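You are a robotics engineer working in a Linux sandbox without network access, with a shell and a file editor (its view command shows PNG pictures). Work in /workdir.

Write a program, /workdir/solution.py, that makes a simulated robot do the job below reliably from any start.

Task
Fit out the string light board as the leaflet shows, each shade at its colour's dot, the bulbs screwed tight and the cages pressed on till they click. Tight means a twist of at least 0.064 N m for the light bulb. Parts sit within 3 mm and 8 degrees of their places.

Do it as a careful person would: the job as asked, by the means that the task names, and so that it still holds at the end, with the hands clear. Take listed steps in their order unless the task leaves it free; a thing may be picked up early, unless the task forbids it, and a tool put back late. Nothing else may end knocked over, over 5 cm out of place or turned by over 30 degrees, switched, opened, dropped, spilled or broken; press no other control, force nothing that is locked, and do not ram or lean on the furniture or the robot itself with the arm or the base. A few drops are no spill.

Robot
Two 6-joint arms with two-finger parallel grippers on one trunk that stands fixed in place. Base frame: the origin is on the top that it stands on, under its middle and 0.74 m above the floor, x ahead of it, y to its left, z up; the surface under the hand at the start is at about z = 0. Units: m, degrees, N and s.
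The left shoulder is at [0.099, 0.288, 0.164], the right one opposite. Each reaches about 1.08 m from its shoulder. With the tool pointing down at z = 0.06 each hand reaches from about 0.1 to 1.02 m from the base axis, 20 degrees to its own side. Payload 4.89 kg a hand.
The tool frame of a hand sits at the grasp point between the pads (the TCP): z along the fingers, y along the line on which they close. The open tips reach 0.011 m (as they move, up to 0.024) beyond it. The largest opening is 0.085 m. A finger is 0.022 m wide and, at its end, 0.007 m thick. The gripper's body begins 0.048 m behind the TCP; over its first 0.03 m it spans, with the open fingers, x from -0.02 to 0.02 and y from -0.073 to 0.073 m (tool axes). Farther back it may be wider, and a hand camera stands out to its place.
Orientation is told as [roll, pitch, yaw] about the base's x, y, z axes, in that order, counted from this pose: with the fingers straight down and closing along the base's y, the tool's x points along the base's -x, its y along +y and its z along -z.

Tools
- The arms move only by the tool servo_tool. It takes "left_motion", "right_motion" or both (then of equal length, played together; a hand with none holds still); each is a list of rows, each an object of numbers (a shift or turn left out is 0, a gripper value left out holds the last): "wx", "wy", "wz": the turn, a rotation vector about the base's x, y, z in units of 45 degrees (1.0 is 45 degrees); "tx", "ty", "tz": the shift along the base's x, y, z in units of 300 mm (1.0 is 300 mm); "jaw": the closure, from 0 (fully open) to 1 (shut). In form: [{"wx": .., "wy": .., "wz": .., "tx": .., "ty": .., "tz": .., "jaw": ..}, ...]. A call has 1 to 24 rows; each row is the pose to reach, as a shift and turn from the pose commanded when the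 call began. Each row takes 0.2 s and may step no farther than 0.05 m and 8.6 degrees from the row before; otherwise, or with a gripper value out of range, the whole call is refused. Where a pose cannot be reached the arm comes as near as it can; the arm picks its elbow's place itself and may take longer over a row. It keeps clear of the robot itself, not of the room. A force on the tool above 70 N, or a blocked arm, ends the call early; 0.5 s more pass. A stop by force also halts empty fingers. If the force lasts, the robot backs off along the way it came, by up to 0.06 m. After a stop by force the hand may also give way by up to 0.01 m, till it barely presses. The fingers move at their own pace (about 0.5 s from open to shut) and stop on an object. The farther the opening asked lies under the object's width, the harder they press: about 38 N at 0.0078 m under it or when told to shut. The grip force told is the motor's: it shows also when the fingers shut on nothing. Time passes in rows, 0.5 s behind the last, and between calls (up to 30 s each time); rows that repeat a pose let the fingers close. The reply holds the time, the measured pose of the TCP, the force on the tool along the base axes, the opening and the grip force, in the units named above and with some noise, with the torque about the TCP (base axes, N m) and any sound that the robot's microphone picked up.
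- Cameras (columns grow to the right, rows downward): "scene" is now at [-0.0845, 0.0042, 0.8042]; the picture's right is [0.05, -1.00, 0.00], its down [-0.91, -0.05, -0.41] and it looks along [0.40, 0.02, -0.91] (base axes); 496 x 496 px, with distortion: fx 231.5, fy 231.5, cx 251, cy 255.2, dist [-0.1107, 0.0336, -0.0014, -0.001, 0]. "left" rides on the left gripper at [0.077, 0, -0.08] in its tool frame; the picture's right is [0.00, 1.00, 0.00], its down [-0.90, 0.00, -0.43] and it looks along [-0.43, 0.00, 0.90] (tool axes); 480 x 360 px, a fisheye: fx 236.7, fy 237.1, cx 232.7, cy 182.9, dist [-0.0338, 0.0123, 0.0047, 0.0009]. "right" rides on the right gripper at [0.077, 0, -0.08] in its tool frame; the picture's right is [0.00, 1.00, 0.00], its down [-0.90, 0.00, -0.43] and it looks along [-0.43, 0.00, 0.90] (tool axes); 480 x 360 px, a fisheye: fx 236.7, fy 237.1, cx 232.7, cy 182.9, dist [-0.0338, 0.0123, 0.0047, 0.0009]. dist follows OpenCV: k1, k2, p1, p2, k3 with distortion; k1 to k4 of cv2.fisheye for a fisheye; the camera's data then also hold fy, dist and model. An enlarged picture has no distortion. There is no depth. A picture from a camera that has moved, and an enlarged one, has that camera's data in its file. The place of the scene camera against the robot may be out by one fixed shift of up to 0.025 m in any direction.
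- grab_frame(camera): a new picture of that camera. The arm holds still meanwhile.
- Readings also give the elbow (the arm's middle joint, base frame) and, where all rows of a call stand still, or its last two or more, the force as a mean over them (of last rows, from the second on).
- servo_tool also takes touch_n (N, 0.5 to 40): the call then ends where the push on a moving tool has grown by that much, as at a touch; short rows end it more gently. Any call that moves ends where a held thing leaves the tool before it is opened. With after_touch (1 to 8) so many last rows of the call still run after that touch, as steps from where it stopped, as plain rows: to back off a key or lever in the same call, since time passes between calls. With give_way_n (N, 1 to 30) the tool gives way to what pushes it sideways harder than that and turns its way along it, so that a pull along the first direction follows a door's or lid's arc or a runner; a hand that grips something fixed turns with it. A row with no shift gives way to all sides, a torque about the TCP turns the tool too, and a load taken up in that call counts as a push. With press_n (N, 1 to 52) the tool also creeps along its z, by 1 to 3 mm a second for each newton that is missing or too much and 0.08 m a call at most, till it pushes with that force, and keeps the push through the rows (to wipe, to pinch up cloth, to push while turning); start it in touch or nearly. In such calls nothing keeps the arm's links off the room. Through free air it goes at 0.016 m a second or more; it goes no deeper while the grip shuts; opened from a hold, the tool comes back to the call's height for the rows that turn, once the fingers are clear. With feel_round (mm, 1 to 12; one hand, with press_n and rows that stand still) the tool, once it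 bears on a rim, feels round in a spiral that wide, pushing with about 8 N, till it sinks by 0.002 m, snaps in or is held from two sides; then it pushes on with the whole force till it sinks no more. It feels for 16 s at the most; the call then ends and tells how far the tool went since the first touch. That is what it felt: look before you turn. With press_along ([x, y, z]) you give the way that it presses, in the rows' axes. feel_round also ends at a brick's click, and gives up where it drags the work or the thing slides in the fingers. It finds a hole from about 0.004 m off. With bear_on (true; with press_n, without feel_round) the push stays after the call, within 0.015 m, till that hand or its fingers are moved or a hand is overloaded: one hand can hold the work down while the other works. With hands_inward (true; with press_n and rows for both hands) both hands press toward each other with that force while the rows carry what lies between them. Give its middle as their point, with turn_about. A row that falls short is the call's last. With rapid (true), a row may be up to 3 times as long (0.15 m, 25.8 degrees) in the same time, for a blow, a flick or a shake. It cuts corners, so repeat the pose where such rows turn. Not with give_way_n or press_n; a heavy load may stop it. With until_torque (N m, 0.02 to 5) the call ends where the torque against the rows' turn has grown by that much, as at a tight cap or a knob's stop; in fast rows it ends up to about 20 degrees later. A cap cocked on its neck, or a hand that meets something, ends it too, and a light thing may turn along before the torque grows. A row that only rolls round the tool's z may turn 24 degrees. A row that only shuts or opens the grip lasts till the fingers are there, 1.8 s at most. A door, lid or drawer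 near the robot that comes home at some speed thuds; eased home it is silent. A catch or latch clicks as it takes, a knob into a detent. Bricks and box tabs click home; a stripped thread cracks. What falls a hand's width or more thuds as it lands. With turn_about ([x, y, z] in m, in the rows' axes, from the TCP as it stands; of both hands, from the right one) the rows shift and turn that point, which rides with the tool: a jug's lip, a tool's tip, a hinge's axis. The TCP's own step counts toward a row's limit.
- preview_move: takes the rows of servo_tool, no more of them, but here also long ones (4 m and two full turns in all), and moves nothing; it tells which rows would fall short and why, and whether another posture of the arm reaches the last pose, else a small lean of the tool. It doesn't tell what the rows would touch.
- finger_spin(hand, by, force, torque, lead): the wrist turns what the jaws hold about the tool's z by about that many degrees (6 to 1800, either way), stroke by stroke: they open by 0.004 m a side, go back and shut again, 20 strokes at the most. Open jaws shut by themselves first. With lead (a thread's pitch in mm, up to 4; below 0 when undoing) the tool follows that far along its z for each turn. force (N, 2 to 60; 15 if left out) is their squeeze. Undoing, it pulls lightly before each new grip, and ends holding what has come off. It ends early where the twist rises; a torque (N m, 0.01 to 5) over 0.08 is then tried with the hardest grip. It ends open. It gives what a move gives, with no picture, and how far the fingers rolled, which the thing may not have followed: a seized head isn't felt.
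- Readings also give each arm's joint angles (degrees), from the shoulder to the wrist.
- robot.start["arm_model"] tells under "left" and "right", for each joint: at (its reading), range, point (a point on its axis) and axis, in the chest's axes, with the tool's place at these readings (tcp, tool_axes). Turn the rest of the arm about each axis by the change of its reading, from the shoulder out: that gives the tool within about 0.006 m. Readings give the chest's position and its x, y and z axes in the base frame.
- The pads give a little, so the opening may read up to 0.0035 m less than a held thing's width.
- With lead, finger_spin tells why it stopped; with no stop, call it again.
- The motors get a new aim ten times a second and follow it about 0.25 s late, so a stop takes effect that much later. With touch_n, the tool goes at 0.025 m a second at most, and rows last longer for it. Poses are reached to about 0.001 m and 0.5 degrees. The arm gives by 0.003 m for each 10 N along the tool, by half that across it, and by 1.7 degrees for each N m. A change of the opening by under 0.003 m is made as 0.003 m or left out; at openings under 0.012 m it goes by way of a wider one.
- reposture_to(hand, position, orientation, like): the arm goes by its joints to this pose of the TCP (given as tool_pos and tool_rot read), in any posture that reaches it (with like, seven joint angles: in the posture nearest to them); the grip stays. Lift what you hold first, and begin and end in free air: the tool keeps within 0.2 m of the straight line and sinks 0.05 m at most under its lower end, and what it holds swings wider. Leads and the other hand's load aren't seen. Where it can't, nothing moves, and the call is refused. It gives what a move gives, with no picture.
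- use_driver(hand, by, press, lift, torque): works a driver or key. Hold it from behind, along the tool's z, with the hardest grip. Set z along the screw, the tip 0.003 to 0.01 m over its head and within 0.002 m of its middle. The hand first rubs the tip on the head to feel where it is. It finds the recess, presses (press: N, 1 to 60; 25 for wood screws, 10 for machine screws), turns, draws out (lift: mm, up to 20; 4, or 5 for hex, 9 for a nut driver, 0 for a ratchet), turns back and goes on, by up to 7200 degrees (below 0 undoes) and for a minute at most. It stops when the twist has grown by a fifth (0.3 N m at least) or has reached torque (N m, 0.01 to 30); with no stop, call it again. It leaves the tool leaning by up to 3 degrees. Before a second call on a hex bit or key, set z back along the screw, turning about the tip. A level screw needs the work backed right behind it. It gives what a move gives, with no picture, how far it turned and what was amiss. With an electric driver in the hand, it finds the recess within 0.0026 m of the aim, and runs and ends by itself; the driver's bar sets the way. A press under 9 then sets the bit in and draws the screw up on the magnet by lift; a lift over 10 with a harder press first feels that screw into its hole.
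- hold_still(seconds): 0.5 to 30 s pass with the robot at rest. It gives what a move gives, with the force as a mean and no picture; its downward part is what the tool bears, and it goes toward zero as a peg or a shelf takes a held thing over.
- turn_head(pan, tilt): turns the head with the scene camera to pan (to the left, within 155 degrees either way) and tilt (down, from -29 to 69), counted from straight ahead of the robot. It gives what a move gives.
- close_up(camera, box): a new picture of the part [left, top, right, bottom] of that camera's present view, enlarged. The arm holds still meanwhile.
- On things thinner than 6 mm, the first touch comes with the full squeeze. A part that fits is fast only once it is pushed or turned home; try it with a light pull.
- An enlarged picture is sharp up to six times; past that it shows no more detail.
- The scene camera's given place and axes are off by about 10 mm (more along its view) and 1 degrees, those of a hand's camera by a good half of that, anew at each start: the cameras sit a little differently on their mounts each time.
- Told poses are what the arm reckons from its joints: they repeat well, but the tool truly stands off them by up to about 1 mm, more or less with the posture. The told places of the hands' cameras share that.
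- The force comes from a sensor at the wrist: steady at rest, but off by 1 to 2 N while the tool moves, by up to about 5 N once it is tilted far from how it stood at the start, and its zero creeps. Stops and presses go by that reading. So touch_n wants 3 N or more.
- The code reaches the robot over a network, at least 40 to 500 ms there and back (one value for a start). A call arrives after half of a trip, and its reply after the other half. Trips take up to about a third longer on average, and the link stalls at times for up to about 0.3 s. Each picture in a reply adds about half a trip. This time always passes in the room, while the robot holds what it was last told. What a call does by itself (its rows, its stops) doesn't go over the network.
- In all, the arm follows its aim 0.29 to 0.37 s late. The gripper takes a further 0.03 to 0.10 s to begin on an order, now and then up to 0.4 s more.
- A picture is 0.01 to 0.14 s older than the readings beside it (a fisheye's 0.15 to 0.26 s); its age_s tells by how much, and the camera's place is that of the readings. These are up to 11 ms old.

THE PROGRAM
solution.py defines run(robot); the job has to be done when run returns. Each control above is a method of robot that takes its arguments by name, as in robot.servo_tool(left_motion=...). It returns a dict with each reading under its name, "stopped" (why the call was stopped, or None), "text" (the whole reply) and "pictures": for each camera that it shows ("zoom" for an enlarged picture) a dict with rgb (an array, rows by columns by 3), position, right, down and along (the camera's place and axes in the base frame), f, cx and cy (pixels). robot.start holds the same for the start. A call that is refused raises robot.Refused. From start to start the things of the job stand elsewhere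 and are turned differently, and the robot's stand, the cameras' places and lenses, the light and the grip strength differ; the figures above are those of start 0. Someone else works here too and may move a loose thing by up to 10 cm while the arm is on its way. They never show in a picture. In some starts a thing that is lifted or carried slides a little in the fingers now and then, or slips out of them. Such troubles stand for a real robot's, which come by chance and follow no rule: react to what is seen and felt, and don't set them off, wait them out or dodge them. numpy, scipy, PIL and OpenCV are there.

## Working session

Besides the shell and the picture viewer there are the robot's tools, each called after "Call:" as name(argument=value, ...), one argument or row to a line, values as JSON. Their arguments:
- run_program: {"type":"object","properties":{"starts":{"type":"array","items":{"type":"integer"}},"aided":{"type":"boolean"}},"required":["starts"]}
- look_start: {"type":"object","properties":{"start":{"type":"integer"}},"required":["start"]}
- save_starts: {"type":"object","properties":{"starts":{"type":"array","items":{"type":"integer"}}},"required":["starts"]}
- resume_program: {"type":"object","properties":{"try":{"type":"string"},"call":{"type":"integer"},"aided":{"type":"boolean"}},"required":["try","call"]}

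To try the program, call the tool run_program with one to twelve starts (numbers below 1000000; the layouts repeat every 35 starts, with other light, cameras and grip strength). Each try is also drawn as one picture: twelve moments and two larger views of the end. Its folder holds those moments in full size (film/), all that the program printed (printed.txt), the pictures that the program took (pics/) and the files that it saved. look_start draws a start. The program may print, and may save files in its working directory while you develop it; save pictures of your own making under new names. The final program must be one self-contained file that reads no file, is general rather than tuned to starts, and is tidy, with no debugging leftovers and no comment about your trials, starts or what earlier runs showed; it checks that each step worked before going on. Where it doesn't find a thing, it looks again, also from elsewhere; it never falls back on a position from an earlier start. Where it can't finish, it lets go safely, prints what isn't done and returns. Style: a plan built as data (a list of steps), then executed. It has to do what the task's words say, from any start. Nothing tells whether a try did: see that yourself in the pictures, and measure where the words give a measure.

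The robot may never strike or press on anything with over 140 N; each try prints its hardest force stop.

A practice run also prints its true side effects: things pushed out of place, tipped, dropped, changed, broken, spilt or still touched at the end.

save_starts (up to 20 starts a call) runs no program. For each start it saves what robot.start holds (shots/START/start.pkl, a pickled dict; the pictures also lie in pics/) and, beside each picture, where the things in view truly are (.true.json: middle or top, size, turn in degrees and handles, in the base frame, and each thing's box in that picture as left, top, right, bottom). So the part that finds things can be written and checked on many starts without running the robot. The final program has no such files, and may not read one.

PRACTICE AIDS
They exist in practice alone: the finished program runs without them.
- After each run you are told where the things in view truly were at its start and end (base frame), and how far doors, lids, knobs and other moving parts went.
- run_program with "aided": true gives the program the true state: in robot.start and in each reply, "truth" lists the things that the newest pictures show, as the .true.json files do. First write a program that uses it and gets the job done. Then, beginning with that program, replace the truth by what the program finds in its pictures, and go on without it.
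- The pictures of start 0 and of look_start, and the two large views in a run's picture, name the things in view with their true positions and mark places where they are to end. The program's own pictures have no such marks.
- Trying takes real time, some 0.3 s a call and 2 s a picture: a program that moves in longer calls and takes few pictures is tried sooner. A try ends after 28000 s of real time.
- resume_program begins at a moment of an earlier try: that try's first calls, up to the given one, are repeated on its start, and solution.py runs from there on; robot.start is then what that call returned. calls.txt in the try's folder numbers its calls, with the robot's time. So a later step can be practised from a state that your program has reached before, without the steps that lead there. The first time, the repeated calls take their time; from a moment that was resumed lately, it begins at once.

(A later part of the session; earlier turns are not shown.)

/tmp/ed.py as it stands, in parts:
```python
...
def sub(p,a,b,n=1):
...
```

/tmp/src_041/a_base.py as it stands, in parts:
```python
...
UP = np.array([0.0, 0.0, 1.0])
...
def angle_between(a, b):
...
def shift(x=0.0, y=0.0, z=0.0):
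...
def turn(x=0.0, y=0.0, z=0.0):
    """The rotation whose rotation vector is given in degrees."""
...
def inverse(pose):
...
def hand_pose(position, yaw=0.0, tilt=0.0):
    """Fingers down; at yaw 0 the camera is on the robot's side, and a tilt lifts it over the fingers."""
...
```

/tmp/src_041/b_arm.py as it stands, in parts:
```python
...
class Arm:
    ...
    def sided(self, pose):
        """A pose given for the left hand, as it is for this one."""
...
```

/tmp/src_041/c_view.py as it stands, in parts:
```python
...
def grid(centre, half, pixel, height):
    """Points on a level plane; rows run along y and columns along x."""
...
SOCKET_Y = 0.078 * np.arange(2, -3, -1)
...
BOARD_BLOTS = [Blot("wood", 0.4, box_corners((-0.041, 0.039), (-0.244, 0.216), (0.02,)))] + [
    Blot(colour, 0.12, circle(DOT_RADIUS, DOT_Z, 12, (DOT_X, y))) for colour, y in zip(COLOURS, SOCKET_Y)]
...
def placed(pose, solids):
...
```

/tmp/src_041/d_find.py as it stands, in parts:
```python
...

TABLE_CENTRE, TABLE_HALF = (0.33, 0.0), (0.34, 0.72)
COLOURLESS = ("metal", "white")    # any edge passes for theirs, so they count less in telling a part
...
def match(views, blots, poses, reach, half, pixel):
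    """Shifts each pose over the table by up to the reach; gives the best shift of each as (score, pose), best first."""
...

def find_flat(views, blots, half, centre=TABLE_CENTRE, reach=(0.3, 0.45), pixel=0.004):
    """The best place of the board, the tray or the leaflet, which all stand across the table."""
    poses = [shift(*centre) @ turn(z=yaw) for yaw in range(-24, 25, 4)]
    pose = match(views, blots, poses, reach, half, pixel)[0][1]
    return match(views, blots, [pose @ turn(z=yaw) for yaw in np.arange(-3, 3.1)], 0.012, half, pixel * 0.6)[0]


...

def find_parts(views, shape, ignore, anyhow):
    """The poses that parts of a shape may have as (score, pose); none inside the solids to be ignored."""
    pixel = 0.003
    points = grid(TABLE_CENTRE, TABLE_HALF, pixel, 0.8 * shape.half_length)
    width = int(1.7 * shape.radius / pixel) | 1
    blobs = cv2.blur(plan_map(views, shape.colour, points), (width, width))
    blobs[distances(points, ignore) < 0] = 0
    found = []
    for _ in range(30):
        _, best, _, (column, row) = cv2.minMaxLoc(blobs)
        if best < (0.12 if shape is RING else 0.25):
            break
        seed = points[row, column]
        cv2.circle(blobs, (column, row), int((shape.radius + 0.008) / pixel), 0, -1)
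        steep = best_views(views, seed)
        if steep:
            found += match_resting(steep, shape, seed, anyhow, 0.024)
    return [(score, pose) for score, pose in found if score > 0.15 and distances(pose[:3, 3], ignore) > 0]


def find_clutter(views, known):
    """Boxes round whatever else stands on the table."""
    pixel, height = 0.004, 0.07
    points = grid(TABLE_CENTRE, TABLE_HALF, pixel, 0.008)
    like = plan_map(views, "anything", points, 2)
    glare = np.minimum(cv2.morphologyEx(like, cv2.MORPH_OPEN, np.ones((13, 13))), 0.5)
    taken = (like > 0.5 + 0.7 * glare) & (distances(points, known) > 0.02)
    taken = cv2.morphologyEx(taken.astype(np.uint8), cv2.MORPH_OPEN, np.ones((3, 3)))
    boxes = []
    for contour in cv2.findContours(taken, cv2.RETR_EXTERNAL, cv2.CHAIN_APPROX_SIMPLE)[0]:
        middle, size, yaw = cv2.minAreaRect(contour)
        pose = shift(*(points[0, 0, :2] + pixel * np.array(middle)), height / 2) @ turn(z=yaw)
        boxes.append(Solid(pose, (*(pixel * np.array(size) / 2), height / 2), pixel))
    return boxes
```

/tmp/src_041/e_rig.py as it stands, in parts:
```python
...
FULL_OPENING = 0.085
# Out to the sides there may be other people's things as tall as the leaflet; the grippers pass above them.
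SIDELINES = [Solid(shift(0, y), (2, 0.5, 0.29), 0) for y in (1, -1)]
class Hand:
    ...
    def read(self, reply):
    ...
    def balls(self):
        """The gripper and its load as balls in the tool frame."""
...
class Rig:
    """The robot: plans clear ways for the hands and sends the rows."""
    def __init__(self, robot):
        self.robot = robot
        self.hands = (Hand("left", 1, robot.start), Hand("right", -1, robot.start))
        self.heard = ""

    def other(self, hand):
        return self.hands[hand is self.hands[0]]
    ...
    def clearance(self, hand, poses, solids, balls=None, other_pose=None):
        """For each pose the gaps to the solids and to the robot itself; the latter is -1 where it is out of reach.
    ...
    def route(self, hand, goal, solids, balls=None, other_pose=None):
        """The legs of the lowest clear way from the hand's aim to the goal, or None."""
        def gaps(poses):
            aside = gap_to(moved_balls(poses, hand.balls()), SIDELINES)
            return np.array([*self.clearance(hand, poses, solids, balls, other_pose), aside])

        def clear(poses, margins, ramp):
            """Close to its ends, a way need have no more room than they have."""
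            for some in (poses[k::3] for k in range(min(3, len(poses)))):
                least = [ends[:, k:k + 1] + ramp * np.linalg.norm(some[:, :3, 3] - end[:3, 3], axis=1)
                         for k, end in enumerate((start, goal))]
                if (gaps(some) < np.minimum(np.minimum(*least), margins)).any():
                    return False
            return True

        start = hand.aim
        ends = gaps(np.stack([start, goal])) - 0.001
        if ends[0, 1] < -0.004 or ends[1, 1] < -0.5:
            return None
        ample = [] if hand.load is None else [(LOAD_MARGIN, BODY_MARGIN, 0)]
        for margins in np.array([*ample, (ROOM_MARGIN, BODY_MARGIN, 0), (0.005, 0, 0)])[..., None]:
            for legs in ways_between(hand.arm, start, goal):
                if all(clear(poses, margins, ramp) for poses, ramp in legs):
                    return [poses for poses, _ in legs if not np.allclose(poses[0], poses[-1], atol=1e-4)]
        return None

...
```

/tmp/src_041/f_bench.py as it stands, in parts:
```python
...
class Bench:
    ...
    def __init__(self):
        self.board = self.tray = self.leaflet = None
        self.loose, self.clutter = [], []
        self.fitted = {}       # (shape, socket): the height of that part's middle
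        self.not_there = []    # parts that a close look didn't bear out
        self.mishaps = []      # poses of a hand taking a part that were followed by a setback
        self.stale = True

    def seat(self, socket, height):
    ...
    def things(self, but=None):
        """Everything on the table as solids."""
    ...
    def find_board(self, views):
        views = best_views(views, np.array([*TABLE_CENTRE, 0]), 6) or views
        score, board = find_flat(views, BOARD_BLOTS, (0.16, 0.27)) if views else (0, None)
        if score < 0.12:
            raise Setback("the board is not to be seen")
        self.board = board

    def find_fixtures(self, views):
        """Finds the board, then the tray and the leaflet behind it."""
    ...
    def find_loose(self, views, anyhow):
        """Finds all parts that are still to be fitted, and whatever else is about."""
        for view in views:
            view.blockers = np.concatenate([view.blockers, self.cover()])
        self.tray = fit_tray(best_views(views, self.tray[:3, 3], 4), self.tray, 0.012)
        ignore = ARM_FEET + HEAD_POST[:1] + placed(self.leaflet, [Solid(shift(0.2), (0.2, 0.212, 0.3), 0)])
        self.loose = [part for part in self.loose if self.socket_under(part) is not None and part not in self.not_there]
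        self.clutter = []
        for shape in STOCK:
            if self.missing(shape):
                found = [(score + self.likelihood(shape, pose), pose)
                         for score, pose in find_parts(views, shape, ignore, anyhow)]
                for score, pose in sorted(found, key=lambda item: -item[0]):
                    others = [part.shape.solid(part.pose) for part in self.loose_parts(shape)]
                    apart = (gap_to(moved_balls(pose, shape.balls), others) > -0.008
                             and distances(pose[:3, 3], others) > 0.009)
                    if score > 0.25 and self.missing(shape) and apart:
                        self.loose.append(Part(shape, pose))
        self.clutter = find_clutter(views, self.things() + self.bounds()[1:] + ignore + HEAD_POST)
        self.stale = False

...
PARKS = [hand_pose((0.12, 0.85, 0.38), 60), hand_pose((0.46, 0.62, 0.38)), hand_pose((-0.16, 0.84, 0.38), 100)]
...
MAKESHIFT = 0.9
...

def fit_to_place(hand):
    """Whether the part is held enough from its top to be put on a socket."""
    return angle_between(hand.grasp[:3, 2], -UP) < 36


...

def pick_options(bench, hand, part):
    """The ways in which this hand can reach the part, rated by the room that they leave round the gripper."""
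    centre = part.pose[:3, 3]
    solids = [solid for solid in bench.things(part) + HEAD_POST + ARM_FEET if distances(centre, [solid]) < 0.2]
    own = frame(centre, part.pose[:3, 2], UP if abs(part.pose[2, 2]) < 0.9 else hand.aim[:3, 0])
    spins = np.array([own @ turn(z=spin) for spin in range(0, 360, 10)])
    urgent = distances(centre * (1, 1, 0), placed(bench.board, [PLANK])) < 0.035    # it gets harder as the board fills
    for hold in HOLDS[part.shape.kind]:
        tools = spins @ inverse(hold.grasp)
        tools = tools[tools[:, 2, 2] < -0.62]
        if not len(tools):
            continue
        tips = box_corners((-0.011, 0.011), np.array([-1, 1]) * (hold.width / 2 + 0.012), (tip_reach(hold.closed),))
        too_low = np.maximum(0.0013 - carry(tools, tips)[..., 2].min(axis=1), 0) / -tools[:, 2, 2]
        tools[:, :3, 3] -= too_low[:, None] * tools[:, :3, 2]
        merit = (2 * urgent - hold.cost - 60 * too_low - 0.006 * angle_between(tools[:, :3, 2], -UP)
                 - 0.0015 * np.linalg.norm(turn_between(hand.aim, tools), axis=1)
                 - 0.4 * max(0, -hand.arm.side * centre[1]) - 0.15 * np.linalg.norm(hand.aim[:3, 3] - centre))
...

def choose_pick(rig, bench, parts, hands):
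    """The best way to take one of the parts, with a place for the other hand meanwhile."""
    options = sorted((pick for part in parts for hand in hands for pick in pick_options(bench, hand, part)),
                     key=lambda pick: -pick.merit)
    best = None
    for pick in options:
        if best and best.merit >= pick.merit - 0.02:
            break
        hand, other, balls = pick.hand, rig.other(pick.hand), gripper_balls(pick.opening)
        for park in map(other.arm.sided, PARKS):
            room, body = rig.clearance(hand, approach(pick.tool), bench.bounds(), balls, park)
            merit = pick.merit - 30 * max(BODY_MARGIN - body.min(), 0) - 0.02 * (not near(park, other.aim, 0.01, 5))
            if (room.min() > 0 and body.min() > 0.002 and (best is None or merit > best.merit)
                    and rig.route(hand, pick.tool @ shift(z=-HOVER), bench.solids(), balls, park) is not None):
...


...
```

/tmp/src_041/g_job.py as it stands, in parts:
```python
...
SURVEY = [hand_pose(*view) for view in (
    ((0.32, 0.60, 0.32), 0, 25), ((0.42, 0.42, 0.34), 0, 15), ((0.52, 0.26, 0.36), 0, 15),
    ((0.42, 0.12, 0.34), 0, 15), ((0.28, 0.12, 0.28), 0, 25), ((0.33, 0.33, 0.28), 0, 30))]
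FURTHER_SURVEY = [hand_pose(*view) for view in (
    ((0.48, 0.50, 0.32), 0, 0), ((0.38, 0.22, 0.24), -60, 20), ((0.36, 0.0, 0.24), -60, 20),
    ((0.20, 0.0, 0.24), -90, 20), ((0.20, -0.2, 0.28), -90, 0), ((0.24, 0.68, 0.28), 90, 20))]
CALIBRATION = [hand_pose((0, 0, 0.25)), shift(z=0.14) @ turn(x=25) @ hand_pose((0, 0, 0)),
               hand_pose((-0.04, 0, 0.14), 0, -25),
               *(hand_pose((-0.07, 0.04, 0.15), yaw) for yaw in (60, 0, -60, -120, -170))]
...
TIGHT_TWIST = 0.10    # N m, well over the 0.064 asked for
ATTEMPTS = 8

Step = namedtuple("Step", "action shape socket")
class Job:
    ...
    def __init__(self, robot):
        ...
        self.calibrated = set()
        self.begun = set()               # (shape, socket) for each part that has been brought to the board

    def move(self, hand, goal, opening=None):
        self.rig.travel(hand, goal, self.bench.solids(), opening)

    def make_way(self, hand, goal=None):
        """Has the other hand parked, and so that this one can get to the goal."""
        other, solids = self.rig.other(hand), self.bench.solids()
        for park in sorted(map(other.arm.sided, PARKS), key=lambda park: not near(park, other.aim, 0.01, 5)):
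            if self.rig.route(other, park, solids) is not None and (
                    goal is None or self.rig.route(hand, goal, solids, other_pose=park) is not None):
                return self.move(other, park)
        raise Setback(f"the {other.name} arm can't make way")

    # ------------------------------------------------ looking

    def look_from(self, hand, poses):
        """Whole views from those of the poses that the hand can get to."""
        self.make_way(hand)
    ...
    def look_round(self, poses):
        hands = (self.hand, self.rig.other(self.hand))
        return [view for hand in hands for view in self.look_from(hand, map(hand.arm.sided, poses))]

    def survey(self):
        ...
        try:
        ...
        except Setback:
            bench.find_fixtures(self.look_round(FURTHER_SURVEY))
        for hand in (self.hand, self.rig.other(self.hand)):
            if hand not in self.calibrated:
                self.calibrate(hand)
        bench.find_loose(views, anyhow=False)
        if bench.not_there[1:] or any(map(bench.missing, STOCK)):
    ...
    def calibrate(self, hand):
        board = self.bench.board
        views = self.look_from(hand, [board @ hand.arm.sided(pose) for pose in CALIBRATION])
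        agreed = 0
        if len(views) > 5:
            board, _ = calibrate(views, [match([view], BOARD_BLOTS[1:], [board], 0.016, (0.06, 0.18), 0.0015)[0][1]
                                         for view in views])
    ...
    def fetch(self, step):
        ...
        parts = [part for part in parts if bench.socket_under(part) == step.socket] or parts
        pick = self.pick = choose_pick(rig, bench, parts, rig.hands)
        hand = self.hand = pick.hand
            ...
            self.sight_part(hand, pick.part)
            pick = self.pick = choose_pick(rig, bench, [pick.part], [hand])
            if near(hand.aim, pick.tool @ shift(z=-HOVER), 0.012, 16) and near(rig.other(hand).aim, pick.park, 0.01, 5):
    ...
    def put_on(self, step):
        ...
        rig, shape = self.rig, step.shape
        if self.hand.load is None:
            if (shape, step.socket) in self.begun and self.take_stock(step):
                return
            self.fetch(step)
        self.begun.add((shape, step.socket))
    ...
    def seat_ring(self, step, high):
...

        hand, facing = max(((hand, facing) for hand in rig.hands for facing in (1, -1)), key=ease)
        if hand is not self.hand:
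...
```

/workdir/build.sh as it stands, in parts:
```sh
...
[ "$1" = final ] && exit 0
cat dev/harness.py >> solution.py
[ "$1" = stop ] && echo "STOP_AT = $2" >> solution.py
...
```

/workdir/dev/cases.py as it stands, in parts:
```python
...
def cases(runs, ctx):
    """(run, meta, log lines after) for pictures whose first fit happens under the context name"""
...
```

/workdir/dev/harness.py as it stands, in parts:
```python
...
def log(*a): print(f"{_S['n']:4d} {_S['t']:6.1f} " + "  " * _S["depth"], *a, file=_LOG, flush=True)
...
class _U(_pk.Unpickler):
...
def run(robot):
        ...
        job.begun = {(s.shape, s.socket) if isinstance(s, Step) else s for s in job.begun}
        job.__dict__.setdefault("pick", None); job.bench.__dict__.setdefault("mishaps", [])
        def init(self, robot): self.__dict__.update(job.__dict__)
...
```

```bash
cd /workdir && cat dev/lib.py dev/cases.py; ls runs/041_start29 runs/041_start29/pics | head -60; head -c 3500 runs/041_start29/log.txt; cat /tmp/t2.py
```

```text
import os; os.environ["OMP_NUM_THREADS"]=os.environ["OPENBLAS_NUM_THREADS"]="1"
import pickle,glob,sys,os
src=''.join(open(f).read() for f in sorted(glob.glob('/workdir/src/*.py')))
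exec(compile(src,'sol','exec'))
np.set_printoptions(precision=4,suppress=True,linewidth=170)
def sheet(ims,cols,out='/tmp/m.png',scale=1):
    h=max(i.shape[0] for i in ims); w=max(i.shape[1] for i in ims); rows=-(-len(ims)//cols)
    W=np.zeros((rows*h,cols*w,3),np.uint8)
    for k,i in enumerate(ims):
        if i.dtype!=np.uint8: i=np.clip(i*255,0,255).astype(np.uint8)
        if i.ndim==2: i=np.dstack([i]*3)
        W[k//cols*h:k//cols*h+i.shape[0],k%cols*w:k%cols*w+i.shape[1]]=i
    if scale!=1: W=cv2.resize(W,None,fx=scale,fy=scale,interpolation=cv2.INTER_AREA if scale<1 else cv2.INTER_CUBIC)
    cv2.imwrite(out,W[...,::-1])
def load_survey(s,run='010'):
    class R: start=pickle.load(open(f'/workdir/shots/{s}/start.pkl','rb'))
    rig=Rig(R); D=pickle.load(open(f'/workdir/runs/{run}_start{s}/data.pkl','rb')); V=[]; T={}
    for h in rig.hands: h.aim=hand_pose((0.4,0.55*h.arm.side,0.36))
    for hn,pose,w,c,tr in D['views']:
        h=rig.hands[hn=='right']; h.pose=pose; h.width=w
        V.append(View(c,h.camera,pose,rig.blockers(h)))
        for t in tr or []: T[(t['name'],tuple(np.round(t['centre'],2)))]=t
    return rig,V,list(T.values())
def draw(view,items,scale=2):
    im=cv2.resize(view.picture['rgb'],None,fx=scale,fy=scale,interpolation=cv2.INTER_CUBIC)
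    for pts,col in items:
        u,v=project(view.picture,carry(inverse(view.pose),pts))
        for a,b in zip(u,v):
            if abs(a)<2e3 and abs(b)<2e3: cv2.circle(im,(int((a+0.5)*scale*16-8),int((b+0.5)*scale*16-8)),12,col,-1,cv2.LINE_AA,4)
    return im
def outl(view,shape,pose):
    p=carry(pose,shape.outline(carry(inverse(pose),view.origin))[0]); return p[view.sees(p)]
def load_log(run,s):
    class R: start=pickle.load(open(f'/workdir/shots/{s}/start.pkl','rb'))
    rig=Rig(R); out=[]
    for i,(t,r) in enumerate(pickle.load(open(f'/workdir/runs/{run}_start{s}/log.pkl','rb'))):
        if 'left_tool_pos' in r:
            rig.read(r)
            for h in rig.hands: h.aim=h.pose
        for k,c in (r.get('pictures') or {}).items():
            if k=='scene': continue
            h=min(rig.hands,key=lambda h:np.linalg.norm((h.pose@h.camera.mount)[:3,3]-c['position']))
            v=View(c,h.camera,h.pose,rig.blockers(h)); v.hand=h; v.index=i; v.truth=r.get('truth'); v.kind=k; v.width=h.width; out.append(v)
    return rig,out
def calibrated(rig,s):
    _,V=load_log('006',s); boards={}
    for h in rig.hands:
        W=[v for v in V if v.hand.name==h.name and v.kind!='zoom'][-12:]
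        sc,B=find_flat([W[8],W[11]],BOARD_BLOTS,(0.16,0.27))
        P,ag=calibrate(W,[match([v],BOARD_BLOTS[1:],[B],0.016,(0.06,0.18),0.0015)[0][1] for v in W]); P,ag=calibrate(W,[P]*len(W))
        h.camera.correction=W[0].camera.correction; boards[h.name]=P
    return boards
def tpose(t):
    return frame(t['centre'],UP)
NAMES={RING:'ring',LOOK_IN_FINGERS[RING]:'heldring',LOOK_IN_FINGERS[BULB]:'heldbulb',BULB:'bulb',CAGE:'cage',**{v:k for k,v in SHADES.items()}}; BYNAME={v:k for k,v in NAMES.items()}
def load_meta(run):
    M=pickle.load(open(f'/workdir/runs/{run}/meta.pkl','rb'))['meta']
    files=[f for f in sorted(glob.glob(f'/workdir/runs/{run}/pics/*.png'),key=lambda f:int(os.path.basename(f).split('_')[0])) if not os.path.basename(f).startswith('000_')]
    files=files[len(files)-len(M):] if len(files)>=len(M) else None
    for m,f in zip(M,files): m['file']=f
    for h in ('left','right'):
        g=[]
        for m in [m for m in M if m['hand']==h and m['picture'].get('model')=='fisheye'][1:4]: m['greys']=g; view_of(m)
        for m in M:
            if m['hand']==h: m['greys']=g or [(155,155,155)]
    return M
def view_of(m):
    cam=Camera.__new__(Camera); cam.correction=m['correction']; cam.greys=m['greys']
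    return View(dict(m['picture'],rgb=cv2.imread(m['file'])[...,::-1].copy()),cam,m['tool'],m['blockers'].astype(float))
def truth_near(m,kind,p):
    c=[t for t in m['truth'] if kind in t['name']]
    return min(c,key=lambda t:np.linalg.norm(np.array(t['centre'])-p)) if c else None
import re
def cases(runs, ctx):
    """(run, meta, log lines after) for pictures whose first fit happens under the context name"""
    out=[]
    for run in runs:
        L=open(f'/workdir/runs/{run}/log.txt').read().split('\n'); M={m['n']:m for m in load_meta(run)}
        stack={}; seen=set()
        for l in L:
            if len(l)<14: continue
            mm=re.match(r' *(\d+) +[\d.]+ ( *)(.*)',l)
            if not mm: continue
            n,d,t=int(mm[1]),len(mm[2])//2,mm[3]
            if t.startswith('fit ') and not t.startswith('fit board'):
                path=[stack.get(k,'') for k in range(d)]
                if path and path[-1].split()[0]==ctx and n not in seen and n in M:
                    seen.add(n); M[n]['run']=run; M[n]['path']=path; out.append(M[n])
            elif re.match(r'[a-z_]+ ',t+' ') : stack[d]=t
    return out
R22=[f'022_start{s}' for s in range(12)]
R25=[f'025_start{s}' for s in (12,13,14,15,16,17,18,19,35,37,41,44)]
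import io
class _U(pickle.Unpickler):
    def persistent_load(s,i):
        return (BYNAME[i[1]] if i[0]=='shape' else None if i[0]=='robot' else globals()[i[1]] if i[0]=='cls' else getattr(Job,i[1]) if i[0]=='act' else np.zeros(i[1],np.uint8))
def job_at(run,k): return _U(io.BytesIO(pickle.load(open(f'/workdir/runs/{run}/meta.pkl','rb'))['states'][k][1])).load()
runs/041_start29:
calls.txt
film
film.png
log.txt
meta.pkl
ov
pics
printed.txt
solution.py

runs/041_start29/pics:
000_left.json
000_left.png
000_right.json
000_right.png
000_scene.json
000_scene.png
006_left.json
006_left.png
009_left.json
009_left.png
011_left.json
011_left.png
013_left.json
013_left.png
016_left.json
016_left.png
018_left.json
018_left.png
022_right.json
022_right.png
025_right.json
025_right.png
027_right.json
027_right.png
029_right.json
029_right.png
032_right.json
032_right.png
034_right.json
034_right.png
037_right.json
037_right.png
039_right.json
039_right.png
042_right.json
042_right.png
044_right.json
044_right.png
047_right.json
047_right.png
049_right.json
049_right.png
055_right.json
055_right.png
065_left.json
065_left.png
067_left.json
067_left.png
   1    1.2  . L 2r (553.7,-90.0,359.9) (0,-0,0) w85.2 g0.0 F(-0.3,0.4,0.0) Tz0.000   
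   2    2.6  . R 3r (350.2,-900.3,360.3) (0,-0,0) w85.2 g0.1 F(0.3,0.2,0.1) Tz0.000   
   2    2.6  survey 
   3    5.7    . R 11r (120.1,-849.7,380.4) (0,-0,-60) w85.2 g0.1 F(0.6,0.0,0.2) Tz0.010   
   4   10.2    . L 18r (319.8,600.3,319.6) (-0,25,0) w85.2 g0.1 F(-1.4,0.3,-1.4) Tz0.020   
   6   12.7    . L 7r (420.0,419.3,340.4) (0,15,0) w85.2 g0.0 F(-0.7,0.4,-0.9) Tz0.030   
   8   15.1    . L 6r (520.2,260.4,359.3) (0,15,0) w85.2 g0.0 F(-0.8,0.6,-1.0) Tz0.020   
  10   17.4    . L 6r (419.8,119.8,340.5) (0,15,0) w85.2 g0.0 F(-0.3,0.7,-0.4) Tz0.020   
  12   19.7    . L 6r (279.9,119.9,280.0) (-0,25,-0) w85.2 g0.1 F(-1.2,0.5,-1.4) Tz0.030   
  14   22.2    . L 7r (329.9,330.0,279.8) (0,30,0) w85.2 g0.0 F(-1.8,0.4,-1.8) Tz0.020   
  16   26.4    . L 15r (120.1,850.3,379.8) (0,0,60) w85.2 g0.0 F(0.4,0.0,0.0) Tz0.000   
  17   29.4    . R 11r (319.9,-600.1,319.8) (-0,25,-0) w85.2 g0.0 F(0.8,0.5,-0.8) Tz0.030   
  19   31.9    . R 7r (420.0,-420.1,340.3) (0,15,0) w85.2 g0.0 F(0.4,0.5,-0.6) Tz0.020   
  21   34.3    . R 6r (519.9,-259.5,359.6) (0,15,0) w85.2 g0.0 F(0.1,0.5,-0.4) Tz0.020   
  23   36.6    . R 6r (420.5,-120.5,340.0) (-0,15,-0) w85.2 g0.1 F(0.4,-0.1,-0.4) Tz0.000   
  25   38.9    . R 6r (279.1,-120.1,280.5) (0,25,0) w85.2 g0.0 F(0.6,0.7,-1.3) Tz0.040   
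  27   41.5    . R 7r (330.2,-330.0,280.0) (0,30,-0) w85.2 g0.0 F(0.7,1.2,-0.9) Tz0.100   
  28   41.5    calibrate 
  29   45.8      . R 6r (362.6,-437.0,249.8) (-0,0,0) w85.2 g0.1 F(0.1,0.0,-0.1) Tz0.010   
  31   49.2      . R 11r (361.9,-436.1,140.1) (-25,0,0) w85.2 g0.0 F(0.1,-0.1,-1.6) Tz-0.020   
  33   53.5      . R 16r (292.0,-476.8,149.9) (-0,-0,-60) w85.2 g0.1 F(-0.1,-0.2,-0.1) Tz0.010   
  35   57.2      . R 13r (292.2,-476.6,149.6) (0,-0,0) w85.2 g0.0 F(0.0,-0.2,-0.2) Tz0.010   
  37   60.8      . R 12r (291.9,-477.0,150.0) (-0,0,60) w85.2 g0.0 F(0.5,-0.2,0.1) Tz0.010   
  39   64.3      . R 12r (292.0,-477.0,149.8) (0,0,120) w85.2 g0.0 F(-0.1,0.1,-0.4) Tz0.000   
  41   70.3      . R 24r (291.7,-476.9,149.8) (0,-0,-23) w85.2 g0.1 F(0.4,-0.1,-0.2) Tz0.000   
  42   75.9      . R 24r (291.9,-476.8,149.9) (0,-0,-166) w85.2 g0.0 F(0.2,0.7,0.1) Tz0.000   
  43   78.0      . R 6r (291.8,-476.8,150.4) (0,-0,170) w85.2 g0.0 F(0.4,0.0,0.4) Tz0.020   
  44   78.0      cal n7 agreed0.66 board(369.1,-456.5) corr(6.8,4.8,-2.4)(-0.26,-0.16,0.52)
  44   78.0      cal n7 agreed0.76 board(369.1,-455.8) corr(4.4,4.4,-4.4)(-0.40,0.56,0.07)
  44   78.0    calibrate 
  45   84.9      . R 24r (119.9,-850.5,380.6) (0,0,-60) w85.2 g0.0 F(-0.3,0.3,0.0) Tz0.000   
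  46   86.1      . R 2r (120.0,-850.4,380.5) (-0,0,-60) w85.2 g0.0 F(-0.2,0.3,-0.1) Tz0.000   
  47   95.9      . L 24r (318.5,-110.4,205.8) (0,-0,-11) w85.2 g0.0 F(-0.2,0.3,0.2) Tz0.010   
  48   98.0      . L 9r (303.3,-347.6,161.9) (0,0,-3) w85.2 g0.1 F(0.1,0.2,0.0) Tz0.000   
  48   98.0      SETBACK the left arm fell short
  48   98.0  recover 
  49   99.2    . L 6r (303.4,-347.6,180.2) (0,0,-3) w85.2 g0.2 F(0.0,0.5,-0.4) Tz-0.010   
  49   99.2  survey 
  50  104.7    . L 19r (419.8,419.4,339.6) (0,15,0) w85.2 g0.0 F(-0.7,0.2,-0.9) Tz0.010   
  52  107.1    . L 6r (520.5,260.1,359.6) (-0,15,-0) w85.2 g0.1 F(-0.8,0.3,-1.0) Tz0.020   
  54  109.4    . L 6r (420.3,119.6,340.4) (0,15,-0) w85.2 g0.1 F(-0.5,0.5,-1.0) Tz0.020   
  56  111.7    . L 6r (280.0,120.9,279.9) (-0,25,-0) w85.2 g0.1 F(-1.0,0.3,-1.7) Tz0.030   
  58  114.3    . L 7rexec(open('/workdir/dev/lib.py').read()); exec(open('/workdir/dev/cases.py').read())
import time,sys
runs=[os.path.basename(d) for d in sorted(glob.glob(sys.argv[2] if len(sys.argv)>2 else 'runs/03[47]_*'))][int(sys.argv[1])::2]
for run in runs:
    out=[]; T=0
    for k in [*range(10),*range(10,30,2)]:
        try: J=job_at(run,k)
        except KeyError: continue
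        b=J.bench; st=PLAN[k]; t=time.process_time()
        if not b.loose_parts(st.shape): continue
        try:
            p=choose_pick(J.rig,b,b.loose_parts(st.shape),J.rig.hands)
            o=J.rig.other(p.hand); ok=J.rig.route(o,p.park,b.solids()) is not None
            if p.hold.cost>0.5 or p.gap<0.003 or not ok: out.append(f'{k}:{st.shape.kind} c{p.hold.cost} g{p.gap*1e3:.0f} {"" if ok else "NOPARK"}')
            h=p.hand; h.load,h.grasp,h.opening,h.aim=st.shape,centred(inverse(p.tool)@p.part.pose),p.hold.closed,p.tool@shift(z=-0.045); o.aim=p.park; b.loose.remove(p.part)
            if p.hold.cost<MAKESHIFT and not fit_to_place(h): choose_offer(J.rig,b,h,HOLDS[st.shape.kind][0].width+0.018)
        except Setback as e: out.append(f'{k}:{e}')
        T=max(T,time.process_time()-t)
    print(run,f'{T:.1f}',out,flush=True)
```

View /workdir/runs/044_start64/pics/000_scene.png

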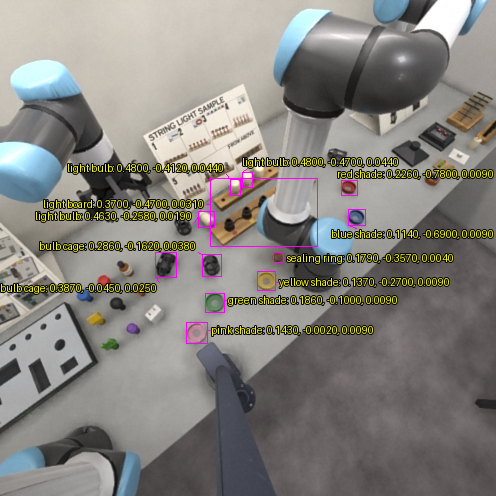

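```bash
cd /workdir && sed -n 1,263p src/c_view.py | grep -n "TABLE\|wall_at\|NEAREST_WALL\|LEAFLET" ; sed -n '/^TABLE/,$p' src/c_view.py | head -70; cat runs/044_start64/pics/000_scene.json | head -c 800
```

```text
245:TABLE = Solid(shift(0.4, 0, -0.05), (0.6, 2, 0.05), 0)
250:LEAFLET_TO_WALL, NEAREST_WALL = 0.19, 0.66
251:LEAFLET = [Solid(turn(y=20) @ shift(0.01, 0, 0.15), (0.01, 0.212, 0.155), 0),
253:LEAFLET_BLOTS = [Blot("anything", 1, carry(turn(y=20), box_corners((0,), (-0.21, 0.21), (0.004, 0.14))))]
256:def wall_at(x):
TABLE = Solid(shift(0.4, 0, -0.05), (0.6, 2, 0.05), 0)
TRAY = Solid(shift(z=0.013), (0.025, 0.145, 0.013), 0)
TRAY_BLOTS = [Blot("wood", 1, box_corners((-0.025, 0.025), (-0.145, 0.145), (0, 0.026)))]

# The leaflet's frame lies under the middle of its lower edge; the sheet leans back along x, before the wall.
LEAFLET_TO_WALL, NEAREST_WALL = 0.19, 0.66
LEAFLET = [Solid(turn(y=20) @ shift(0.01, 0, 0.15), (0.01, 0.212, 0.155), 0),
           Solid(shift(0.13, 0, 0.1), (0.07, 0.212, 0.1), 0)]
LEAFLET_BLOTS = [Blot("anything", 1, carry(turn(y=20), box_corners((0,), (-0.21, 0.21), (0.004, 0.14))))]


def wall_at(x):
    return Solid(shift(x + 0.5), (0.5, 2, 2), 0)


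def placed(pose, solids):
    return [solid._replace(pose=pose @ solid.pose) for solid in solids]


{"position": [-0.097, -0.0525, 0.809], "right": [-0.6408, -0.7677, 0.0], "down": [-0.6817, 0.569, -0.46], "along": [0.3531, -0.2947, -0.8879], "f": 264.5, "cx": 251.0, "cy": 255.2, "fy": 264.4, "dist": [-0.1107, 0.0336, -0.0014, -0.001, 0], "model": "radial", "age_s": 0.045}
```

```bash
cd /workdir && cat > /tmp/g1.py <<'E'
exec(open('/workdir/dev/lib.py').read()); exec(open('/workdir/dev/cases.py').read())
import json
seen={}
for d in sorted(glob.glob('runs/0[234]*_start*')):
    s=int(d.split('start')[1]); L=s%35
    if L in seen or not os.path.exists(d+'/log.txt') or not os.path.exists(d+'/pics/000_scene.json'): continue
    m=re.findall(r'cal n\d+ agreed[\d.]+ board\(([-\d.]+),([-\d.]+)\)',open(d+'/log.txt').read())
    if not m: continue
    c=json.load(open(d+'/pics/000_scene.json')); p,a=np.array(c['position']),np.array(c['along'])
    g=p-a*p[2]/a[2]; b=np.array(m[-1],float)/1000
    far=np.hypot(b[0]-0.06,0.42+abs(b[1])+SOCKET_Y[0])
    seen[L]=(b,g,far)
for L in sorted(seen): b,g,f=seen[L]; print(L,b.round(2),g[:2].round(2),round(f,3),end=' | ')
print(SOCKET_Y)
E
python3 /tmp/g1.py; python3 -c "
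import pickle;s=pickle.load(open('/workdir/shots/0/start.pkl','rb'));print(list(s), list(s['pictures']['scene']))"
```

```text
0 [0.34 0.07] [0.27 0.02] 0.705 | 1 [ 0.37 -0.14] [ 0.31 -0.11] 0.785 | 2 [ 0.37 -0.06] [ 0.29 -0.06] 0.705 | 3 [ 0.37 -0.11] [ 0.21 -0.09] 0.75 | 4 [ 0.36 -0.02] [ 0.25 -0.02] 0.662 | 5 [ 0.38 -0.09] [ 0.32 -0.06] 0.737 | 6 [0.37 0.04] [0.34 0.08] 0.694 | 7 [ 0.36 -0.06] [ 0.38 -0.06] 0.702 | 8 [ 0.37 -0.11] [0.27 0.01] 0.757 | 9 [ 0.37 -0.06] [ 0.3  -0.01] 0.705 | 10 [ 0.33 -0.  ] [0.22 0.02] 0.637 | 11 [ 0.36 -0.03] [ 0.39 -0.04] 0.674 | 12 [ 0.37 -0.06] [ 0.35 -0.05] 0.704 | 13 [ 0.33 -0.12] [ 0.37 -0.03] 0.746 | 14 [ 0.32 -0.11] [ 0.23 -0.07] 0.73 | 15 [0.37 0.04] [0.33 0.03] 0.693 | 16 [0.37 0.04] [0.22 0.04] 0.694 | 17 [ 0.36 -0.04] [ 0.29 -0.05] 0.687 | 18 [0.33 0.08] [0.31 0.04] 0.707 | 19 [ 0.37 -0.06] [ 0.31 -0.03] 0.704 | 20 [0.37 0.04] [0.38 0.01] 0.693 | 21 [ 0.35 -0.06] [ 0.37 -0.08] 0.698 | 22 [ 0.37 -0.06] [ 0.36 -0.06] 0.704 | 23 [ 0.34 -0.08] [ 0.22 -0.05] 0.719 | 24 [ 0.37 -0.01] [ 0.32 -0.01] 0.659 | 25 [ 0.36 -0.08] [ 0.33 -0.04] 0.722 | 26 [0.37 0.04] [0.29 0.02] 0.693 | 27 [ 0.37 -0.06] [ 0.36 -0.04] 0.705 | 28 [ 0.34 -0.1 ] [ 0.38 -0.07] 0.735 | 29 [ 0.37 -0.46] [ 0.29 -0.29] 1.077 | 31 [ 0.37 -0.06] [ 0.28 -0.06] 0.704 | 32 [ 0.37 -0.16] [ 0.35 -0.08] 0.795 | 33 [ 0.37 -0.06] [ 0.3  -0.04] 0.704 | 34 [ 0.37 -0.06] [ 0.4  -0.03] 0.704 | [ 0.156  0.078  0.    -0.078 -0.156]
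['stopped', 'text', 't', 'left_tool_pos', 'left_tool_rot', 'left_wrist_force', 'left_wrist_torque', 'left_grip_width', 'left_gripper_force', 'left_joint angles', 'left_elbow', 'right_tool_pos', 'right_tool_rot', 'right_wrist_force', 'right_wrist_torque', 'right_grip_width', 'right_gripper_force', 'right_joint angles', 'right_elbow', 'chest position', 'chest axes', 'head pan, tilt', 'pictures', 'arm_model'] ['position', 'right', 'down', 'along', 'f', 'cx', 'cy', 'fy', 'dist', 'model', 'age_s', 'rgb']
```

```bash
cd /workdir && cat > /tmp/g2.py <<'E'
exec(open('/workdir/dev/lib.py').read()); exec(open('/workdir/dev/cases.py').read())
class R: start=pickle.load(open('/workdir/shots/0/start.pkl','rb'))
for d in sorted(glob.glob('runs/03[47]_start*')+glob.glob('runs/041_start*')):
    if not os.path.exists(d+'/log.txt'): continue
    rig=Rig(R); worst=[]; got=set()
    for l in open(d+'/log.txt'):
        m=re.match(r' *(\d+) .*\. ([LR]) \d+r \(([^)]*)\) \(([^)]*)\) w([\d.]+)',l)
        if not m: continue
        h=rig.hands[m[2]=='R']; got.add(m[2])
        P=shift(*np.array(m[3].split(','),float)/1000); P[:3,:3]=Rotation.from_euler('xyz',np.array(m[4].split(','),float),degrees=True).as_matrix(); h.aim=P@turn(y=180); h.opening=min(float(m[5])/1000,.085)
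        if len(got)==2: worst.append((rig.clearance(h,h.aim[None],[])[1][0],int(m[1])))
    w=[x for x in sorted(worst) if x[0]>-0.5][:1]
    print(d[5:],[(round(a*1e3),n) for a,n in w],sum(x[0]<-0.5 for x in worst),end=' | ')
E
python3 /tmp/g2.py
```

```text
034_start105 [(-11, 242)] 0 | 034_start106 [(9, 231)] 0 | 034_start108 [(3, 220)] 0 | 034_start109 [(-3, 195)] 0 | 034_start110 [(5, 168)] 1 | 034_start111 [(7, 177)] 0 | 034_start115 [(-1, 203)] 0 | 034_start117 [(8, 222)] 0 | 034_start119 [(5, 194)] 0 | 034_start120 [(3, 285)] 0 | 034_start124 [(8, 188)] 0 | 034_start76 [(10, 226)] 0 | 037_start142 [(7, 279)] 0 | 037_start147 [(-10, 281)] 0 | 037_start148 [(10, 665)] 0 | 037_start153 [(-1, 301)] 0 | 037_start156 [(-6, 157)] 0 | 037_start157 [(4, 271)] 0 | 037_start158 [(-5, 209)] 0 | 037_start20 [(6, 243)] 0 | 037_start21 [(4, 260)] 0 | 037_start22 [(6, 254)] 0 | 037_start23 [(12, 624)] 0 | 037_start24 [(-5, 181)] 0 | 041_start192 [(3, 254)] 0 | 041_start25 [(10, 615)] 0 | 041_start26 [(5, 212)] 0 | 041_start27 [(1, 250)] 0 | 041_start28 [(4, 234)] 0 | 041_start29 [(-25, 132)] 0 | 041_start31 [(0, 267)] 0 | 041_start32 [(1, 171)] 0 | 041_start33 [(0, 271)] 0 | 041_start34 [(4, 173)] 0 | 041_start57 [(6, 244)] 0 | 
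```

```bash
cd /workdir && cat > /tmp/g3.py <<'E'
exec(open('/workdir/dev/lib.py').read()); exec(open('/workdir/dev/cases.py').read())
class R: start=pickle.load(open('/workdir/shots/0/start.pkl','rb'))
rig=Rig(R); L,Rr=rig.hands
board=shift(0.37,-0.47)
for k,park in enumerate(PARKS):
    Rr.aim=Rr.arm.sided(park)
    for n in (0,0.1,0.16,0.2):
        P=np.array([board@shift(y=n)@p for p in CALIBRATION])
        print(k,n,np.round(rig.clearance(L,P,[])[1]*1e3))
    P=np.array([shift(y=-0.3)@p for p in SURVEY+FURTHER_SURVEY]); print(' survey L',np.round(rig.clearance(L,P,[])[1]*1e3))
    P=np.array([board@hand_pose((0,y,0.1)) for y in SOCKET_Y]); print(' sockets L',np.round(rig.clearance(L,P,[])[1]*1e3))
L.aim=PARKS[0]
P=np.array([shift(y=-0.3)@Rr.arm.sided(p) for p in SURVEY+FURTHER_SURVEY]); print(' survey R',np.round(rig.clearance(Rr,P,[])[1]*1e3))
for z in (0.06,0.1,0.18):
    P=np.array([board@hand_pose((0,y,z)) for y in SOCKET_Y]); print(' sockets R',np.round(rig.clearance(Rr,P,[])[1]*1e3))
P=np.array([board@Rr.arm.sided(p) for p in CALIBRATION]); print(' cal R',np.round(rig.clearance(Rr,P,[])[1]*1e3))
E
python3 /tmp/g3.py
```

```text
0 0 [-1000. -1000. -1000.   -47.   -85.   -48.   -47.   -47.]
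0 0.1 [   -8. -1000.   -79.   -39.    -7.   -10.    -5.    -5.]
0 0.16 [   26. -1000.   -25.     2.    37.    37.    37.    37.]
0 0.2 [57. 34. 14. 36. 70. 70. 70. 70.]
 survey L [  101.   138.   156.   156.    99.   133.   115.   109. -1000.  -110. -1000.     1.]
 sockets L [   47.    -4. -1000. -1000. -1000.]
1 0 [-1000. -1000. -1000.     8.     8.     8.     8.     8.]
1 0.1 [   60. -1000.   -65.   -11.   -31.    -6.   -11.    10.]
1 0.16 [   46. -1000.   -46.     9.   -23.    -8.    16.    17.]
1 0.2 [ 49.  33. -31.   7.   3.   9.  35.  32.]
 survey L [  101.   138.   156.   160.    59.   133.   115.   109. -1000.   -82. -1000.     1.]
 sockets L [   23.    40. -1000. -1000. -1000.]
2 0 [-1000. -1000. -1000.   -11.    -9.     4.    19.    17.]
2 0.1 [   73. -1000.    20.    40.    70.    69.    85.    89.]
2 0.16 [  115. -1000.    64.    90.   103.   105.   102.   117.]
2 0.2 [132.  88.  89. 117. 131. 126. 103. 132.]
 survey L [  101.   138.   156.   168.   167.   133.   115.   109. -1000.    -7. -1000.     1.]
 sockets L [  110.    68. -1000. -1000. -1000.]
 survey R [ 59.  79.  94. 105.  77.  61. 102.  65.  71.  48.  76. 131.]
 sockets R [20. 16. 17. 22. 33.]
 sockets R [28. 24. 24. 30. 39.]
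 sockets R [46. 42. 43. 47. 55.]
 cal R [   61.    26. -1000.    25.    25.    25. -1000.    25.]
```

```bash
cd /workdir && cat > /tmp/e1.py <<'E'
exec(open('/tmp/ed.py').read())
D,E,F,G='src/d_find.py','src/e_rig.py','src/f_bench.py','src/g_job.py'
sub(D,"TABLE_CENTRE, TABLE_HALF = (0.33, 0.0), (0.34, 0.72)","AREA_X, AREA_HALF = 0.33, (0.34, 0.72)    # the part of the table that is searched")
sub(D,"def find_flat(views, blots, half, centre=TABLE_CENTRE, reach=(0.3, 0.45), pixel=0.004):","def find_flat(views, blots, half, centre, reach, pixel=0.004):")
sub(D,"def find_parts(views, shape, ignore, anyhow):","def find_parts(views, centre, shape, ignore, anyhow):")
sub(D,"grid(TABLE_CENTRE, TABLE_HALF, pixel, 0.8 * shape.half_length)","grid(centre, AREA_HALF, pixel, 0.8 * shape.half_length)")
sub(D,"def find_clutter(views, known):","def find_clutter(views, centre, known):")
sub(D,"grid(TABLE_CENTRE, TABLE_HALF, pixel, 0.008)","grid(centre, AREA_HALF, pixel, 0.008)")

sub(E,"# Out to the sides there may be","# Beside the work there may be")
sub(E,'''        self.heard = ""

    def other''','''        self.sidelines = SIDELINES
        self.heard = ""

    def other''')
sub(E,"hand.balls()), SIDELINES)","hand.balls()), self.sidelines)")
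sub(E,"ends[1, 1] < -0.5:","ends[1, 1] < -0.016:")

sub(F,'''        self.board = self.tray = self.leaflet = None
''','''        self.centre = (AREA_X, 0.0)    # of the area to search
        self.board = self.tray = self.leaflet = None
''')
sub(F,"np.array([*TABLE_CENTRE, 0])","np.array([*self.centre, 0])")
sub(F,"find_flat(views, BOARD_BLOTS, (0.16, 0.27))","find_flat(views, BOARD_BLOTS, (0.16, 0.27), self.centre, (0.3, 0.45))")
sub(F,"find_parts(views, shape, ignore, anyhow)","find_parts(views, self.centre, shape, ignore, anyhow)")
sub(F,"find_clutter(views, self.things()","find_clutter(views, self.centre, self.things()")
sub(F,'''def fit_to_place(hand):
    """Whether the part is held enough from its top to be put on a socket."""
    return angle_between(hand.grasp[:3, 2], -UP) < 36
''','''def fit_to_place(holder):
    """Whether a hand or a hold has the part enough from its top to put it on a socket."""
    return angle_between(holder.grasp[:3, 2], -UP) < 36
''')
sub(F,'''def pick_options(bench, hand, part):
    """The ways in which this hand can reach the part, rated by the room that they leave round the gripper."""
''','''def pick_options(rig, bench, hand, part, placers):
    """The ways in which this hand can reach the part, rated by the room that they leave round the gripper.

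    A hold is only a makeshift if it would leave the part with a hand that is not one of the placers.
    """
''')
sub(F,'''        tools = spins @ inverse(hold.grasp)
''','''        if hold.cost < MAKESHIFT and (hand if fit_to_place(hold) else rig.other(hand)) not in placers:
            hold = hold._replace(cost=hold.cost + MAKESHIFT)
        tools = spins @ inverse(hold.grasp)
''')
sub(F,"def choose_pick(rig, bench, parts, hands):","def choose_pick(rig, bench, parts, hands, placers):")
sub(F,'''    options = sorted((pick for part in parts for hand in hands for pick in pick_options(bench, hand, part)),
                     key=lambda pick: -pick.merit)
    best = None
    for pick in options:
''','''    options = [pick for part in parts for hand in hands for pick in pick_options(rig, bench, hand, part, placers)]
    best = None
    for pick in sorted(options, key=lambda pick: -pick.merit):
''')

sub(G,"ATTEMPTS = 8\n","WORKING_REACH = 0.78  # from an arm's base, for work on a socket\nATTEMPTS = 8\n")
sub(G,'''        self.begun = set()               # (shape, socket) for each part that has been brought to the board
''','''        self.begun = set()               # (shape, socket) for each part that has been brought to the board
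        head = robot.start["pictures"]["scene"]
        self.centre_on(head["position"][1] - head["position"][2] * head["along"][1] / head["along"][2])

    def centre_on(self, y):
        """Moves the area to search toward work that is far to one side; tells whether it moved much."""
        before, aside = self.bench.centre[1], np.clip(y, -0.3, 0.3) * (abs(y) > 0.2)
        self.bench.centre, self.rig.sidelines = (AREA_X, aside), placed(shift(y=aside), SIDELINES)
        return abs(aside - before) > 0.15

    def placers(self, step):
        """The hands that can work on the step's socket, the nearer one first."""
        def span(hand):
            return np.linalg.norm((self.bench.seat(step.socket, 0)[:3, 3] * hand.arm.mirror - hand.arm.base)[:2])

        nearer, farther = sorted(self.rig.hands, key=span)
        return [nearer, farther] if span(farther) < WORKING_REACH else [nearer]
''')
sub(G,'''        hands = (self.hand, self.rig.other(self.hand))
        return [view for hand in hands for view in self.look_from(hand, map(hand.arm.sided, poses))]
''','''        hands, aside = (self.hand, self.rig.other(self.hand)), shift(y=self.bench.centre[1])
        return [view for hand in hands for view in self.look_from(hand, [aside @ hand.arm.sided(at) for at in poses])]
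''')
sub(G,'''            bench.find_fixtures(self.look_round(FURTHER_SURVEY))
''','''            bench.find_fixtures(self.look_round(FURTHER_SURVEY))
        if self.centre_on(bench.board[1, 3]):
            views = self.look_round(SURVEY)
            bench.find_fixtures(views)
''')
sub(G,'''        board = self.bench.board
        views = self.look_from(hand, [board @ hand.arm.sided(pose) for pose in CALIBRATION])
        agreed = 0
        if len(views) > 5:
''','''        """Corrects a hand camera's place from views of the dots: of the near ones, if the board is far away."""
        board = self.bench.board
        nearer = shift(y=np.clip(-hand.arm.side * board[1, 3] - 0.2, 0, 0.2))
        views = self.look_from(hand, [board @ hand.arm.sided(nearer @ pose) for pose in CALIBRATION])
        agreed = 0
        if len(views) > 4:
''')
sub(G,"choose_pick(rig, bench, parts, rig.hands)","choose_pick(rig, bench, parts, rig.hands, self.placers(step))")
sub(G,"choose_pick(rig, bench, [pick.part], [hand])","choose_pick(rig, bench, [pick.part], [hand], self.placers(step))")
sub(G,'''        if self.hand.load is None:
            if (shape, step.socket) in self.begun''','''        if self.hand.load is None:
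            if self.hand not in self.placers(step):
                self.hand = rig.other(self.hand)
            if (shape, step.socket) in self.begun''')
sub(G,"for hand in rig.hands for facing in (1, -1))","for hand in self.placers(step) for facing in (1, -1))")
sub('dev/harness.py','job.__dict__.setdefault("pick", None);','job.bench.__dict__.setdefault("centre", (0.33, 0)); job.rig.__dict__.setdefault("sidelines", SIDELINES); job.__dict__.setdefault("pick", None);')
sub('dev/cases.py',"def job_at(run,k): return _U(io.BytesIO(pickle.load(open(f'/workdir/runs/{run}/meta.pkl','rb'))['states'][k][1])).load()",
"""def job_at(run,k):
    J=_U(io.BytesIO(pickle.load(open(f'/workdir/runs/{run}/meta.pkl','rb'))['states'][k][1])).load()
    J.bench.__dict__.setdefault('centre',(0.33,0)); J.rig.__dict__.setdefault('sidelines',SIDELINES); return J""")
sub('/tmp/t2.py',"J.rig.hands)","J.rig.hands,J.placers(st))")
E
python3 /tmp/e1.py; grep -n TABLE_ src/*.py; ./build.sh stop 5; awk 'length>120' src/*.py
```

```text
Traceback (most recent call last):
  File "/tmp/e1.py", line 113, in <module>
    sub('/tmp/t2.py',"J.rig.hands)","J.rig.hands,J.placers(st))")
    ~~~^^^^^^^^^^^^^^^^^^^^^^^^^^^^^^^^^^^^^^^^^^^^^^^^^^^^^^^^^^
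  File "<string>", line 3, in sub
FileNotFoundError: [Errno 2] No such file or directory: '/workdir//tmp/t2.py'
```

```bash
cd /workdir && sed -i 's/J.rig.hands)/J.rig.hands,J.placers(st))/' /tmp/t2.py && grep -c placers /tmp/t2.py; ./build.sh; tail -3 solution.py
```

```text
1
    finally:
        _pk.dump(dict(meta=_S["meta"], states=_STATES), open("meta.pkl", "wb"))
        print(f"calls {_S['n']} t {_S['t']:.0f} pics {_S['pics']} cpu {_tm.process_time()-t0:.0f}")
```

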